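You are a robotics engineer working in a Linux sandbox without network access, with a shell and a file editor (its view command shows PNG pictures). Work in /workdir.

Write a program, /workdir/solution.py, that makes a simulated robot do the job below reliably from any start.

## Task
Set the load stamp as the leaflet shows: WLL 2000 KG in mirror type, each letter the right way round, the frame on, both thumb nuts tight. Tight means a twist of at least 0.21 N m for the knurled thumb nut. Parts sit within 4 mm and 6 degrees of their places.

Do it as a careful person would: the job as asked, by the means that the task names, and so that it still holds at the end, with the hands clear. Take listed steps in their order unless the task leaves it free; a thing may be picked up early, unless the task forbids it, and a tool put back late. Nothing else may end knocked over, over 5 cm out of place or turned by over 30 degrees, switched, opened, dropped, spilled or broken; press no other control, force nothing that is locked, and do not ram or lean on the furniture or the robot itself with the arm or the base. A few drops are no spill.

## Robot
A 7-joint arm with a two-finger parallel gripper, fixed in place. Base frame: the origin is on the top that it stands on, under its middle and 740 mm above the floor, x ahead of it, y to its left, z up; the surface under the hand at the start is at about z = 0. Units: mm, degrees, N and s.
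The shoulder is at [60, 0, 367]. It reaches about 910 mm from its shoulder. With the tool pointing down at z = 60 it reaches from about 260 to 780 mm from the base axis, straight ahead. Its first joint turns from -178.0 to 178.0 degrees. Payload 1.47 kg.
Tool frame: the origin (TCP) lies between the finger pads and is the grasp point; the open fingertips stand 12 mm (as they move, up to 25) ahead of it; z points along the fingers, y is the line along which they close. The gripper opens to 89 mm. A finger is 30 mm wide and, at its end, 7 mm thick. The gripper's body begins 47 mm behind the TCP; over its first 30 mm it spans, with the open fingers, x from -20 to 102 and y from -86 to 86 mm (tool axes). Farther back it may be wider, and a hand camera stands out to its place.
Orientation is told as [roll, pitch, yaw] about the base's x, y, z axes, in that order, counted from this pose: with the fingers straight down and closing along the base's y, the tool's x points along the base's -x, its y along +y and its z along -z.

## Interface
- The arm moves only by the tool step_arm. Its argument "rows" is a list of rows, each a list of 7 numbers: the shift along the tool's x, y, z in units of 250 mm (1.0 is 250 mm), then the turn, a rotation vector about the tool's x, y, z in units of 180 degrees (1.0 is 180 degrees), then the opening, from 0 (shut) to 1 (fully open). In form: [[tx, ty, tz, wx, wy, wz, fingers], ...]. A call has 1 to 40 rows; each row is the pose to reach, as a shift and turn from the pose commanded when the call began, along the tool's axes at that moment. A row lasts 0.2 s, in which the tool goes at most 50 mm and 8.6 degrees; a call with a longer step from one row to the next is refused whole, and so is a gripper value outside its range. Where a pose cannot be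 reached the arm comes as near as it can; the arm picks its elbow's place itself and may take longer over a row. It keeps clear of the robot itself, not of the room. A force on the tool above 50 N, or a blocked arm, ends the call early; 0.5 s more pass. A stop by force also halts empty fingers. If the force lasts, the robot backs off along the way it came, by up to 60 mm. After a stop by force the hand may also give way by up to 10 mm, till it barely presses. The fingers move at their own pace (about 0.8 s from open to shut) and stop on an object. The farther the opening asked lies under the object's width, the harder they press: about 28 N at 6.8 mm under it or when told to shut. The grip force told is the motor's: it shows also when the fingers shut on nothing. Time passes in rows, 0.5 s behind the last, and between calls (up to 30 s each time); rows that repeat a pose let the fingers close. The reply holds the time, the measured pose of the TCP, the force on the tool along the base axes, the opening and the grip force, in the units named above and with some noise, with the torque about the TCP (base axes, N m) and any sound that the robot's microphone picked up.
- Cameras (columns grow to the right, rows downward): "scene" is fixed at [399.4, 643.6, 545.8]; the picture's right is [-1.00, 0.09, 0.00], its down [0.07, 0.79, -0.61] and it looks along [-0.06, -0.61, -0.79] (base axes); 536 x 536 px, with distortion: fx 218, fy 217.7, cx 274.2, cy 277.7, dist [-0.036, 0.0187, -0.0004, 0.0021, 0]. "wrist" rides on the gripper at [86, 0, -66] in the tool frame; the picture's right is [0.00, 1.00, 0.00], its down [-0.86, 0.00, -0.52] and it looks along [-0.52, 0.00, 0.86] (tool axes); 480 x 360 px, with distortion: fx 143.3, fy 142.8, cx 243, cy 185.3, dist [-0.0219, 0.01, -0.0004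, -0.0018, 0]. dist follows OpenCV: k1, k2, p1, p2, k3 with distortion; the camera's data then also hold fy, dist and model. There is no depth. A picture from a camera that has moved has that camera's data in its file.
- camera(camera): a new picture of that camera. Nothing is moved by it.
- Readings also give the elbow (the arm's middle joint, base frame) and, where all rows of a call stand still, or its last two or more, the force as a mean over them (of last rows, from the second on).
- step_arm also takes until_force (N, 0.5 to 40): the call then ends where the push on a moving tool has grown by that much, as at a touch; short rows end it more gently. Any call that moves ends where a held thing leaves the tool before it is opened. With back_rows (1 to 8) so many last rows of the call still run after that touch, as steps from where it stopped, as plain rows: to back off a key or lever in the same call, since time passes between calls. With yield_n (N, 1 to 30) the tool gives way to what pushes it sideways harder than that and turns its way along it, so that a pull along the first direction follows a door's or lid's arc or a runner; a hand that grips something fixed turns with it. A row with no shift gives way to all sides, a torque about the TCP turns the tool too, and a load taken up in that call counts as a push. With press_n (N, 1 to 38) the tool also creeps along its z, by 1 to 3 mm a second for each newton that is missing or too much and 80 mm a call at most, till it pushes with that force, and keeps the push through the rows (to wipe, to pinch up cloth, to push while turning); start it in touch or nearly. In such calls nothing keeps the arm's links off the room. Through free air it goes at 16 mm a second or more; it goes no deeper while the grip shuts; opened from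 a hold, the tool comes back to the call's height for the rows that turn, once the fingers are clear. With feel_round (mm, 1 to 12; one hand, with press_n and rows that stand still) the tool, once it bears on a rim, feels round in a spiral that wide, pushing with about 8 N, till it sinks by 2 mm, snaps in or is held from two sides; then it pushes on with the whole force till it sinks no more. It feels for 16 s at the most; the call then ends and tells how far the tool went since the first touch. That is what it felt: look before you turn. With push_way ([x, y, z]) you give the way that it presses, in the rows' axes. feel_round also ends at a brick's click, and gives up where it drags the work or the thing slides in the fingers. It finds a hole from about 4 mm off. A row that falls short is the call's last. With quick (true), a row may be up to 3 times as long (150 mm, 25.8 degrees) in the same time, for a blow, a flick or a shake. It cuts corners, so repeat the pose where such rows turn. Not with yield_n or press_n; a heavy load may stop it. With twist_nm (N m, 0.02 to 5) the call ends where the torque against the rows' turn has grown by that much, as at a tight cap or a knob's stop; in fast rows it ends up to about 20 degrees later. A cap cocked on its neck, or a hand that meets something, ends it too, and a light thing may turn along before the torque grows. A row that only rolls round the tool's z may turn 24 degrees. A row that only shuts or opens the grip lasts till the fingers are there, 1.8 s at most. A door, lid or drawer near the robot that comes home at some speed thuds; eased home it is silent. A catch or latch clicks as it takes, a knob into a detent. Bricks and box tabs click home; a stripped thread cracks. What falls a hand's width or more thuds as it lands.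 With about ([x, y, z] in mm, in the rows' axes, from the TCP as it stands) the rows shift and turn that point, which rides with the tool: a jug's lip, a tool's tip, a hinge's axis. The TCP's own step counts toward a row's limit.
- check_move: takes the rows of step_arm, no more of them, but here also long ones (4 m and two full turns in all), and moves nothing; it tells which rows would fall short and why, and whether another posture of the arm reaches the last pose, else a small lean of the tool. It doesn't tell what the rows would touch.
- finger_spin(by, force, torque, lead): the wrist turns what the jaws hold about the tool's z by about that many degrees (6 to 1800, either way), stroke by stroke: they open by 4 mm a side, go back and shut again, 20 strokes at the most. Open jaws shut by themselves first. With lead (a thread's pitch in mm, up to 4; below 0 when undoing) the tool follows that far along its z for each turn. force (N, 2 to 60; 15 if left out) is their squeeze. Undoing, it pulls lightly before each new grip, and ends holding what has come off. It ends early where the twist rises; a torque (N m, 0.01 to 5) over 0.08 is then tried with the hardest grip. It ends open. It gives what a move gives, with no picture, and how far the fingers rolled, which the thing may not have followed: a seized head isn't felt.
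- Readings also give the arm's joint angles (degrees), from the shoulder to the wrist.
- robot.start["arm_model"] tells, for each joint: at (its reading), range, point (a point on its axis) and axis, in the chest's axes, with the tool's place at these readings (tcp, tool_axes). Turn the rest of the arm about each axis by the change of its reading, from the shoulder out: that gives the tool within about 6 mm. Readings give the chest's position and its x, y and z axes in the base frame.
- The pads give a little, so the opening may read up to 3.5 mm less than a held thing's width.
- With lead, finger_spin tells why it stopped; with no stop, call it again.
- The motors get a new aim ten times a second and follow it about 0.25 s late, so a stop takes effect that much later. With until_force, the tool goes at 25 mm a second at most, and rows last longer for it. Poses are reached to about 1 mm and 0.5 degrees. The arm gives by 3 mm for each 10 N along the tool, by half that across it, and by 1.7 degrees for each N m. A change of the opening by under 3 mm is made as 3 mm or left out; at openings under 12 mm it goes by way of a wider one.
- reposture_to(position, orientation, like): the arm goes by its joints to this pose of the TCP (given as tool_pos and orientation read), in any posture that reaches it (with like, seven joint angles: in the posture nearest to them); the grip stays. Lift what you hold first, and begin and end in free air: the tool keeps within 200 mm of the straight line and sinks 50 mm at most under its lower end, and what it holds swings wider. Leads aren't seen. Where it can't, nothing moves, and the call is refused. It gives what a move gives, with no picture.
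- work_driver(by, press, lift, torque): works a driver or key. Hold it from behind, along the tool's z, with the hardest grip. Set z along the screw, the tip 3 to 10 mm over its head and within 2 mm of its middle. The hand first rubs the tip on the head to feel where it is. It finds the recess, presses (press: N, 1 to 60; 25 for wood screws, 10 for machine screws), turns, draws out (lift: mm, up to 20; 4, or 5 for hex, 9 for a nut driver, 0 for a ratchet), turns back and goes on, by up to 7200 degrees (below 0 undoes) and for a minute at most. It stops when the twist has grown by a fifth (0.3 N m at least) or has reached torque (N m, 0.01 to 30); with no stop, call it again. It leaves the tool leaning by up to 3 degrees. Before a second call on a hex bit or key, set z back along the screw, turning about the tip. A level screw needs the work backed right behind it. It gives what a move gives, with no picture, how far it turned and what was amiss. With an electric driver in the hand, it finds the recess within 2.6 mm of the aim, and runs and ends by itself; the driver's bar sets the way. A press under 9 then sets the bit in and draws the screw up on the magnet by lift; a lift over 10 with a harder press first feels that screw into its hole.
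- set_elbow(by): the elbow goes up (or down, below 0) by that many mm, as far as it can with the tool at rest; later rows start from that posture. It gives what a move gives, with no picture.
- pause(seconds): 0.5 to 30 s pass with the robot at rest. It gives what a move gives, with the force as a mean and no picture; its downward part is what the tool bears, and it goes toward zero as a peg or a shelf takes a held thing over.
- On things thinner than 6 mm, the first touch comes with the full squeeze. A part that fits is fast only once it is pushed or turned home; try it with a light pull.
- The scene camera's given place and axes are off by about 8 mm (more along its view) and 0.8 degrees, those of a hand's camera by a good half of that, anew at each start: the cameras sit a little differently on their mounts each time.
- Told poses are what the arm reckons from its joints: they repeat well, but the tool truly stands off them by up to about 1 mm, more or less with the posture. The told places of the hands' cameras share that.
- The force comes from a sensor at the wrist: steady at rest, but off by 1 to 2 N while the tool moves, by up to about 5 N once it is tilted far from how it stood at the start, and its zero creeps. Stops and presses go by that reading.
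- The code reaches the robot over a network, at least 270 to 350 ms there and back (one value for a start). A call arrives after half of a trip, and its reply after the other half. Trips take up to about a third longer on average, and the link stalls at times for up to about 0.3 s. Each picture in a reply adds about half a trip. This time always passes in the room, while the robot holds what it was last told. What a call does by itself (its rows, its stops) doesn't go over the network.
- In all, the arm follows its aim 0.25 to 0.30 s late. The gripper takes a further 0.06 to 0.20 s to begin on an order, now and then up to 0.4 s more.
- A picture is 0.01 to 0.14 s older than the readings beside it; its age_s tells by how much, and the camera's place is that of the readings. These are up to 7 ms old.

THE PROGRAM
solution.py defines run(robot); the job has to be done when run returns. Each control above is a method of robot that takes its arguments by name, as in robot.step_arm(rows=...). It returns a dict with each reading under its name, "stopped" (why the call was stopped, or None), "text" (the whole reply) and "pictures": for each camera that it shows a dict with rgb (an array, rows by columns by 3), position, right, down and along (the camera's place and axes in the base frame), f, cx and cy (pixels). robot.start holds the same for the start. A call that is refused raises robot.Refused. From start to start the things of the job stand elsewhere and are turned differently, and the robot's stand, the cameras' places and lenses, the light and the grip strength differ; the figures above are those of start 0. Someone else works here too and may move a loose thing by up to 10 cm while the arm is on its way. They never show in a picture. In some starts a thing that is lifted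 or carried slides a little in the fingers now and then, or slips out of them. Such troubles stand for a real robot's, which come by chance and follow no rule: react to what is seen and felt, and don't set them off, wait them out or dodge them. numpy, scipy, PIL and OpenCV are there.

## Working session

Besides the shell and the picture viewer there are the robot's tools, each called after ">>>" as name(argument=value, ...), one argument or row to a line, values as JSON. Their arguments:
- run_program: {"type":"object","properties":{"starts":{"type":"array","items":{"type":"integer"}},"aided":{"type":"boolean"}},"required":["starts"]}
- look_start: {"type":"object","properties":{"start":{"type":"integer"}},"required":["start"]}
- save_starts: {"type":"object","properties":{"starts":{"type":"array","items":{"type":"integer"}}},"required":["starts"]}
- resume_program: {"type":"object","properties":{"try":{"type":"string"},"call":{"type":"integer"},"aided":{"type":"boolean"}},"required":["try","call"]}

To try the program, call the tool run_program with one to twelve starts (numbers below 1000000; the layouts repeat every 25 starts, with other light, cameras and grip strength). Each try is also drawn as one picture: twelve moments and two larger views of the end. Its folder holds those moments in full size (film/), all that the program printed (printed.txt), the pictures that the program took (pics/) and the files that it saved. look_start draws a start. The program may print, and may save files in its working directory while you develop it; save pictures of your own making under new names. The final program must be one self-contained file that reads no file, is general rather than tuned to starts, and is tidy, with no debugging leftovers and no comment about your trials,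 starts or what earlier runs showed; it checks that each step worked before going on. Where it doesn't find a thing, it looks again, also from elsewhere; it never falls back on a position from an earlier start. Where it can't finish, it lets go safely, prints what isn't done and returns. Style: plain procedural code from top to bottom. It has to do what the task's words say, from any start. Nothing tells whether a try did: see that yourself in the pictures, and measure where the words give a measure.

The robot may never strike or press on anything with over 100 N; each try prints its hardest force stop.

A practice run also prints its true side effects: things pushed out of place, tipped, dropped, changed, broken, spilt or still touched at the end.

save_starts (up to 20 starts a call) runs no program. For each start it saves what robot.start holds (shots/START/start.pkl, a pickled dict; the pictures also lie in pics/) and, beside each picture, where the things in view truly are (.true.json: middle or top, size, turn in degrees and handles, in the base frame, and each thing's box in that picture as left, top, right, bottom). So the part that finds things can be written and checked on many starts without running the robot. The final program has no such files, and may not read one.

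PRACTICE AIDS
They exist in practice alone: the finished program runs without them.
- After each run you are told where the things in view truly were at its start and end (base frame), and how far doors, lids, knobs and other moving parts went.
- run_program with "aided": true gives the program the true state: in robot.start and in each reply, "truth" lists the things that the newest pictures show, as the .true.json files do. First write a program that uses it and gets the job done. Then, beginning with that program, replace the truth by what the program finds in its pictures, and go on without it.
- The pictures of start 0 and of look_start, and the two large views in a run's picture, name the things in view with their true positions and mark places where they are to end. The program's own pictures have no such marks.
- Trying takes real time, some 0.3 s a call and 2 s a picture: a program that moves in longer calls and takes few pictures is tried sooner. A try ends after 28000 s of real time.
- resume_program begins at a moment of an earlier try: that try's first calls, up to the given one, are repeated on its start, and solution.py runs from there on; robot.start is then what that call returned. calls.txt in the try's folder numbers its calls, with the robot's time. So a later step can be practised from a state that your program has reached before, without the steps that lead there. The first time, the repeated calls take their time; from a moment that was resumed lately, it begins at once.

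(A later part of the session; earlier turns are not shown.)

```bash
cd /workdir && cat src/10_head.py src/20_arm.py
```

```text
"""Sets the load stamp: WLL 2000 KG in mirror type, the frame on, both thumb nuts tight.

Units are mm, degrees and N. A pose is a 4 x 4 matrix in the base frame. A thing is a dict with its
kind and its pose. The holder's x runs along its pocket towards the W and its y along its handle.
A block's x runs along the line, its y towards the letter's head and its z from foot to face.
"""
import functools
import itertools
from types import SimpleNamespace

import cv2
import numpy as np
from scipy.ndimage import gaussian_filter1d
from scipy.optimize import least_squares
from scipy.spatial.transform import Rotation

X, Y, Z = np.eye(3)

# The line, in the order in which the leaflet sets it, and the sizes of the parts.
LINE = ["W", "L", "L", "blank", "2", "0", "0", "0", "KG"]
WIDTH = {"W": 26, "L": 16, "blank": 12, "2": 18, "0": 19, "KG": 32, "4": 20, "T": 22}
FLANGE, FLANGE_TOP, BODY, BODY_TOP, FACE, BLANK_TOP = 30, 7, 22, 28.5, 30.5, 22
HOLDER_TOP, POCKET_FLOOR, POCKET_END, STUD_AT, STUD_TOP = 22.3, 15, 89, 129, 44
FRAME_WIDTH, FRAME_THICK, FRAME_SEAT, REST_TOP = 46, 5, 23, 21
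NUT_WIDTH, NUT_HEIGHT, NUT_PITCH, THREAD_TOP, NUT_SEAT = 28, 13, 1.25, 35.3, 28
TIGHTEN_TO, TEST_TWIST = 0.35, 0.27  # N m; a nut is tight from 0.21 on
BOARD_TOP = 9
GAP = 16  # how far short of its place a block is let into the pocket
SYMMETRIC = ("0", "blank", "nut")
LARGE = ("board", "holder", "rest", "frame")

# The hand: its opening, and how far the fingertips stand ahead of the TCP at each opening.
WIDE, FINGER_WIDTH = 88.8, 30
TIP_AHEAD = ([0, 12, 22, 30, 46, 55, 70, WIDE], [25.0, 25.4, 25.2, 25.0, 23.6, 22.1, 18.5, 12.5])
DOWN = np.diag([-1.0, 1.0, -1.0, 1.0])

arm = SimpleNamespace()
world = SimpleNamespace()


class Trouble(Exception):
    """A step did not work out."""


# ---------------------------------------------------------------- geometry

def shift(*v):
    pose = np.eye(4)
    pose[:3, 3] = np.hstack(v)
    return pose


def turn(axis, degrees):
    pose = np.eye(4)
    pose[:3, :3] = Rotation.from_rotvec(np.asarray(axis, float) * degrees, degrees=True).as_matrix()
    return pose


def flat(x, y, yaw, z=0.0):
    return shift(x, y, z) @ turn(Z, yaw)


def inv(pose):
    return np.linalg.inv(pose)


def at(pose):
    return pose[..., :3, 3]


def apply(pose, points):
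    return np.asarray(points, float) @ np.swapaxes(pose[..., :3, :3], -1, -2) + pose[..., None, :3, 3]


def rotvec(pose):
    return Rotation.from_matrix(pose[..., :3, :3]).as_rotvec(degrees=True)


def yaw_of(pose):
    return np.degrees(np.arctan2(pose[1, 0], pose[0, 0]))


def lean_of(pose, up=Z):
    """Angle between the pose's z and the given direction."""
    return np.degrees(np.arccos(np.clip(pose[..., :3, 2] @ up, -1, 1)))


def length(v):
    return np.linalg.norm(v, axis=-1)


def unit(v):
    return v / np.maximum(length(v)[..., None], 1e-9)


def tip(opening):
    return np.interp(opening, *TIP_AHEAD)


# ---------------------------------------------------------------- what takes up room

def spans(*limits):
    """Boxes from rows of (x0, x1, y0, y1, z0, z1): their poses and half sizes."""
    limits = np.array(limits, float).reshape(-1, 3, 2)
    return np.array([shift(middle) for middle in limits.mean(2)]), np.ptp(limits, axis=2) / 2


def joined(*sets):
    return np.concatenate([s[0] for s in sets], -3), np.concatenate([s[1] for s in sets])


def moved(pose, boxes):
    return pose[..., None, :, :] @ boxes[0], boxes[1]


def top_of(kind):
    return {"blank": BLANK_TOP, "nut": NUT_HEIGHT}.get(kind, FACE)


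@functools.lru_cache(None)
def shape(kind):
    """The boxes that a thing fills, in its own frame."""
    if kind in WIDTH:
        w = WIDTH[kind] / 2
        return spans((-w, w, -BODY / 2, BODY / 2, FLANGE_TOP, top_of(kind)),
                     (-w, w, -FLANGE / 2, FLANGE / 2, 0, FLANGE_TOP))
    if kind == "nut":
        core = spans((-13, 13, -13, 13, 0, NUT_HEIGHT))
        return joined(*[moved(turn(Z, a), (core[0], core[1] * [1.06, 0.45, 1])) for a in (0, 45, 90, 135)])
    if kind == "leaflet":
        sheet = moved(shift(0, -96, 0) @ turn(X, -25), spans((-212, 212, -3, 3, 0, 297)))
        return joined(sheet, spans((-212, 212, -30, 98, 0, 130), (-212, 212, 0, 70, 130, 210)))
    return spans(*{
        "holder": [(-150, 150, -28, 28, 0, HOLDER_TOP), (-5, 5, 28, 56, 5, 16), (-11, 11, 54, 126, 0, 22),
                   (-133, -125, -4, 4, 0, STUD_TOP), (125, 133, -4, 4, 0, STUD_TOP)],
        "frame": [(-146, 146, -FRAME_WIDTH / 2, FRAME_WIDTH / 2, 0, FRAME_THICK)],
        "rest": [(-135, 135, -30, 30, 0, 7), (-116, -100, -30, 30, 0, REST_TOP), (100, 116, -30, 30, 0, REST_TOP)],
        "board": [(-85, 85, -120, 120, 0, BOARD_TOP), (-85, 85, 111, 120, 0, 21)],
        "table": [(-2000, 2000, -2000, 2000, -500, 0)],
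        "stand": [(-139, 139, -122, 222, 70, 101), (-112, 112, -46, 46, 0, 70), (-46, 46, -112, 112, 0, 70),
                  (-92, 92, -92, 92, 0, 70), (-160, -60, 115, 215, 100, 1200), (-5, 125, -65, 65, 100, 420)],
    }[kind])


def fingers(opening):
    y, z = opening / 2, tip(opening)
    return spans((-15.5, 15.5, y, y + 8, z - 6, z), (-15.5, 15.5, -y - 8, -y, z - 6, z),
                 (-16, 16, y, y + 13, z - 40, z - 6), (-16, 16, -y - 13, -y, z - 40, z - 6))


def palm(opening):
    """The hand behind the fingers: links, body, camera, bracket and wrist."""
    y, z = opening / 2, tip(opening)
    return spans((-18, 18, -y - 22, y + 22, -60, z - 38), (-18, 18, -50 - 0.82 * y, 50 + 0.82 * y, -100, -47),
                 (-30, 30, -52, 52, -140, -47), (66, 108, -18, 18, -92, -52), (30, 80, -8, 8, -125, -70),
                 (-42, 42, -52, 52, -290, -140))


def known(*kinds):
    return [thing for thing in world.things if thing["kind"] in kinds]


def forget(thing):
    world.things = [other for other in world.things if other is not thing]
    world.last_seen = at(thing["pose"])


def tall_boxes():
    return joined(shape("stand"), *[moved(leaflet["pose"], shape("leaflet")) for leaflet in known("leaflet")])


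def obstacles(without=(), floor=None):
    """The boxes of everything known. The table counts as high as anything on it that may be unseen."""
    things = [t for t in world.things if not any(t is other for other in without)]
    table = moved(shift(0, 0, world.unseen if floor is None else floor), shape("table"))
    return joined(table, shape("stand"), *[moved(t["pose"], shape(t["kind"])) for t in things])


def clearance(boxes, others, enough=30.0):
    """For each set of boxes, its least gap to the other boxes, by separating axes."""
    poses, halves = boxes[0].reshape(-1, len(boxes[1]), 4, 4), boxes[1]
    middles = np.einsum("bji,nabj->nabi", others[0][:, :3, :3], at(poses)[:, :, None] - at(others[0]))
    rough = length(np.maximum(abs(middles) - others[1], 0)) - length(halves)[:, None]
    n, a, b = np.nonzero(rough < enough)
    if not len(n):
        return np.full(len(poses), enough)
    own = np.swapaxes(others[0][b, :3, :3], 1, 2) @ poses[n, a, :3, :3]
    edges = np.swapaxes(own, 1, 2)
    crossed = np.cross(np.eye(3)[None, :, None], edges[:, None]).reshape(-1, 9, 3)
    axes = np.concatenate([np.broadcast_to(np.eye(3), edges.shape), edges, unit(crossed)], 1)
    gaps = (abs(axes @ middles[n, a, b, :, None]) - abs(axes) @ others[1][b, :, None]
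            - abs(axes @ own) @ halves[a, :, None])[..., 0]
    gaps[:, 6:][length(crossed) < 1e-4] = -np.inf
    least = np.full(len(poses), enough)
    np.minimum.at(least, n, gaps.max(1))
    return least


def hidden(points, eyes, boxes):
    """Whether the boxes stand between each point and the eye that looks at it."""
    back, half = inv(boxes[0]), boxes[1][:, None] - 0.1
    starts = apply(back, np.reshape(points, (-1, 3)))
    ways = apply(back, np.broadcast_to(eyes, np.shape(points)).reshape(-1, 3)) - starts + 1e-9
    one, other = (-half - starts) / ways, (half - starts) / ways
    enter, leave = np.minimum(one, other).max(2), np.maximum(one, other).min(2)
    return (np.maximum(enter, 0) < np.minimum(leave, 1)).any(0).reshape(np.shape(points)[:-1])

# ---------------------------------------------------------------- the arm's joints

def learn_arm(robot):
    start, model = robot.start, robot.start["arm_model"]
    chest = shift(start["chest position"])
    chest[:3, :3] = np.transpose(start["chest axes"])
    arm.robot, arm.held, arm.opening, arm.failed = robot, None, WIDE, []
    arm.zero, arm.limits = np.array(model["at"]), np.array(model["range"])
    arm.axes = unit(np.array(model["axis"]) @ chest[:3, :3].T)
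    arm.points = apply(chest, model["point"])
    arm.tool = chest @ shift(model["tcp"])
    arm.tool[:3, :3] = Rotation.from_matrix(chest[:3, :3] @ np.transpose(model["tool_axes"])).as_matrix()
    note(start, True)


def forward(joints):
    """For rows of joint angles: the tool's poses, the joints' axes and points on them."""
    angles = np.radians(joints - arm.zero)[..., None, None]
    rot, pos = np.tile(np.eye(3), (len(joints), 1, 1)), np.zeros((len(joints), 3))
    axes, points = [], []
    for j in range(7):
        cross = np.cross(np.eye(3), arm.axes[j])
        axes.append(rot @ arm.axes[j])
        points.append(rot @ arm.points[j] + pos)
        rot = rot @ (np.eye(3) + np.sin(angles[:, j]) * cross + (1 - np.cos(angles[:, j])) * (cross @ cross))
        pos = points[-1] - rot @ arm.points[j]
    poses = np.tile(np.eye(4), (len(joints), 1, 1))
    poses[:, :3, :3], poses[:, :3, 3] = rot, pos
    return poses @ arm.tool, np.stack(axes, 1), np.stack(points, 1)


def solve_joints(goals, joints, rounds=30, settle=0.0):
    """Works rows of joint angles towards the goals; also tells which rows got there."""
    low, high = arm.limits[:, 0] + 7, arm.limits[:, 1] - 7
    low[3] = 36
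    joints = np.clip(joints, low, high)
    for k in range(rounds + 1):
        poses, axes, points = forward(joints)
        miss = np.hstack([(at(goals) - at(poses)) / 300, np.radians(rotvec(goals @ inv(poses)))])
        if k == rounds:
            return joints, length(miss) < 0.002
        jac = np.concatenate([np.cross(axes, at(poses)[:, None] - points) / 300, axes], 2)
        wish = -np.radians(joints) * [0, 0, 1, 0, 0.1, 0, 0.1] * (settle if k < rounds - 8 else 0)
        miss = miss * np.minimum(1, 0.5 / (length(miss)[:, None] + 1e-9)) - np.einsum("nj,njk->nk", wish, jac)
        jac = jac * np.where((joints <= low) | (joints >= high), 0.2, 1)[..., None]
        step = np.linalg.solve(np.swapaxes(jac, 1, 2) @ jac + 2e-4 * np.eye(6), miss[..., None])
        step = (jac @ step)[..., 0] + wish
        joints = np.clip(joints + np.degrees(np.clip(step, -0.5, 0.5)), low, high)


def limb(start, way, reach, radius):
    side = unit(np.cross(way, [0.02, 0.01, 1]))
    poses = np.tile(np.eye(4), (len(start), 1, 1, 1))
    poses[:, 0, :3] = np.stack([side, np.cross(way, side), way, start + way * reach / 2], 2)
    return poses, np.array([[radius, radius, reach / 2]])


def arm_room(joints, others):
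    """How far the wrist, forearm and elbow keep from the other boxes in each posture."""
    _, axes, points = forward(joints)
    forearm = limb(points[:, 4] + 42 * axes[:, 4], -axes[:, 4], 380, 50)
    elbow = limb(points[:, 3] - 90 * axes[:, 3], axes[:, 3], 180, 70)
    return clearance(joined(forearm, elbow), others)


def postures(goals, others):
    """The easiest clear posture for each tool pose, and its awkwardness (infinite if there is none)."""
    goals = np.array(goals).reshape(-1, 4, 4)
    if not len(goals):
        return np.zeros((0, 7)), np.zeros(0)
    wrists = at(goals) - 200 * goals[:, :3, 2] - arm.points[0]
    seeds = np.array([[0, 20, 0, 120, 0, 30, 0], [-40, 30, 50, 130, -60, 40, 0], [40, 30, -50, 130, 60, 40, 0],
                      [0, 20, 0, 140, 0, -40, 0], [0, 30, 0, 130, 100, 50, 0], [0, 30, 0, 130, -100, 50, 0]], float)
    joints = np.repeat(seeds[None], len(goals), 0)
    joints[..., 0] += np.degrees(np.arctan2(wrists[:, 1], wrists[:, 0]))[:, None]
    joints, goals = joints.reshape(-1, 7), np.repeat(goals, len(seeds), 0)
    rest = inv(forward(joints)[0]) @ goals
    joints[:, 6] = np.degrees(np.arctan2(rest[:, 1, 0] - rest[:, 0, 1], rest[:, 0, 0] + rest[:, 1, 1]))
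    joints, good = solve_joints(goals, joints, settle=0.2)
    cost = (joints / [1e3, 1e3, 50, 1e3, 90, 1e3, 250]) ** 2
    cost = cost.sum(1) + np.clip(2 - abs(joints[..., None] - arm.limits).min((1, 2)) / 10, 0, 2)
    cost += np.clip(3 - joints[:, 3] / 20, 0, 2) + sum(3 * (abs(joints - bad).max(1) < 25) for bad in arm.failed)
    good[good] = arm_room(joints[good], others) > 8
    cost = np.where(good, cost, np.inf).reshape(-1, len(seeds))
    return joints.reshape(-1, len(seeds), 7)[np.arange(len(cost)), cost.argmin(1)], cost.min(1)


# ---------------------------------------------------------------- moving

def note(reply, anew=False):
    """Takes in the readings of a reply, and keeps the pose that is commanded in step with them."""
    arm.reply = reply
    arm.joints = np.array(reply["joint angles"], float)
    arm.pose = shift(reply["tool_pos"])
    arm.pose[:3, :3] = Rotation.from_euler("xyz", reply["orientation"], degrees=True).as_matrix()
    arm.pose = arm.pose @ DOWN
    arm.force = np.array(reply.get("mean force", reply["wrist_force"]), float)
    if anew:
        arm.aim = arm.pose.copy()
    if arm.held:
        arm.held["pose"] = arm.pose @ inv(arm.hold)
    return reply


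def check_hold():
    if arm.held and abs(arm.reply["opening"] - arm.width) > 4:
        raise Trouble(f"the {arm.held['kind']} has slipped in the fingers")


def rows_to(poses, pace, spin=8.0):
    """Rows that lead through the poses in steps of at most pace mm and spin degrees."""
    rows, last = [], arm.aim
    for pose in poses:
        way, swing = at(pose) - at(last), rotvec(pose @ inv(last))
        count = int(max(1, np.ceil(length(way) / pace), np.ceil(length(swing) / spin)))
        for part in np.arange(1, count + 1) / count:
            step = turn(swing, part) @ last
            step[:3, 3] = at(last) + part * way
            step = inv(arm.aim) @ step
            rows.append([*(at(step) / 250).tolist(), *(rotvec(step) / 180).tolist(), arm.opening / WIDE])
        last = pose
    return rows


def move(*poses, pace=30.0, spin=8.0, rest=0, **how):
    """Moves the tool in straight lines through the poses; tells whether a touch or twist, if asked for, ended it."""
    rows = rows_to(poses, pace, spin)
    if len(rows) + rest > 40:
        rows = rows_to(poses, pace * len(rows) / (39 - rest - len(poses)), 8.0)
    reply = arm.robot.step_arm(rows=rows + rows[-1:] * rest, **how)
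    arm.aim = poses[-1].copy()
    miss = length(at(arm.aim) - reply["tool_pos"])
    note(reply, bool(reply["stopped"]) or miss > 1.4)
    check_hold()
    if (reply["stopped"] and not how) or (miss > 6 and not reply["stopped"] and "press_n" not in how):
        raise Trouble(f"a move ended early ({reply['stopped']})")
    return bool(reply["stopped"])


def touch(goal, force, expected, pace=2.0):
    """Moves slowly towards a pose till something resists, and tries again if that is farther off than expected."""
    for _ in range(2):
        if not move(goal, pace=pace, until_force=force) or length(at(goal) - at(arm.pose)) < expected:
            break
    return length(at(goal) - at(arm.pose))


def grip(opening):
    arm.opening = float(np.clip(opening, 0, WIDE))
    move(arm.aim, rest=2)
    return arm.reply["opening"]


def load_boxes():
    """The hand and what it holds, in the tool's frame."""
    width = arm.reply["opening"]
    boxes = joined(fingers(width), palm(width))
    return joined(boxes, moved(inv(arm.hold), shape(arm.held["kind"]))) if arm.held else boxes


def way_is_clear(stations, others, margin):
    """Whether the joints can run straight through these postures with room to spare."""
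    joints = np.vstack([np.linspace(a, b, int(abs(b - a).max() / 2.5) + 2) for a, b in zip(stations, stations[1:])])
    poses = forward(joints)[0]
    room = np.minimum(clearance(moved(poses, load_boxes()), others), arm_room(joints, others))
    from_ends = np.minimum(abs(joints - joints[0]).max(1) / 2 + room[0], abs(joints - joints[-1]).max(1) / 2 + room[-1])
    return bool(room[-1] > 0 and (room >= np.minimum(margin, from_ends - 3)).all())


def hops(first, last):
    """Splits a run of the joints into pieces along which the tool keeps near a straight line."""
    path = at(forward(np.linspace(first, last, 9))[0])
    bulge = length(path - np.linspace(path[0], path[-1], 9)).max()
    if bulge < 130 and path[:, 2].min() > min(path[0, 2], path[-1, 2]) - 30 and abs(last - first).max() < 170:
        return [last]
    return hops(first, (first + last) / 2) + hops((first + last) / 2, last)


def way_to(joints):
    """The postures along the lowest clear way to the given one; None if there is no such way."""
    others = obstacles([arm.held])
    for margin, tuck, rise in itertools.product((22, 6), (0, 0.35, 0.7, 1), (0, 40, 100, 180, 280)):
        ends = np.array([arm.joints, joints])
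        if rise:
            ends = solve_joints(shift(0, 0, rise) @ forward(ends)[0], ends, 12)[0]
        tucked = ends + tuck * ([0, -15, 0, 115, 0, 80, 0] - ends) * [0, 1, 1, 1, 1, 1, 0]
        stations = [arm.joints, ends[0], tucked[0], tucked[1], ends[1], joints]
        stations = [a for a, b in zip(stations, stations[1:]) if abs(a - b).max() > 0.01] + [joints]
        if len(stations) == 1 or way_is_clear(stations, others, margin):
            return [stop for a, b in zip(stations, stations[1:]) for stop in hops(a, b)] or [joints]
    return None


def try_travel(goal, joints):
    """Takes the tool through free air to a pose, in a posture like the given one; tells whether it got there."""
    (joints,), (reached,) = solve_joints(goal[None], joints[None], 15)
    stops = way_to(joints) if reached else None
    for stop in stops or ():
        pose = goal if stop is stops[-1] else forward(stop[None])[0][0]
        angles = Rotation.from_matrix((pose @ DOWN)[:3, :3]).as_euler("xyz", degrees=True)
        try:
            reply = arm.robot.reposture_to(position=at(pose).tolist(), orientation=angles.tolist(), like=stop.tolist())
        except arm.robot.Refused:
            break
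        note(reply, True)
        check_hold()
        if reply["stopped"] or length(at(arm.pose) - at(pose)) > 8:
            arm.failed.append(joints)
            raise Trouble(f"a move ended early ({reply['stopped']})")
        if stop is stops[-1]:
            return True
    arm.failed.append(joints)
    return False


def travel(goal, joints=None):
    """Takes the tool through free air to a pose, in a posture like the given one if possible."""
    for attempt in range(3):
        if attempt or joints is None:
            joints = postures(goal, obstacles([arm.held]))[0][0]
        if try_travel(goal, joints):
            return
    raise Trouble("no clear way leads to a pose")
```

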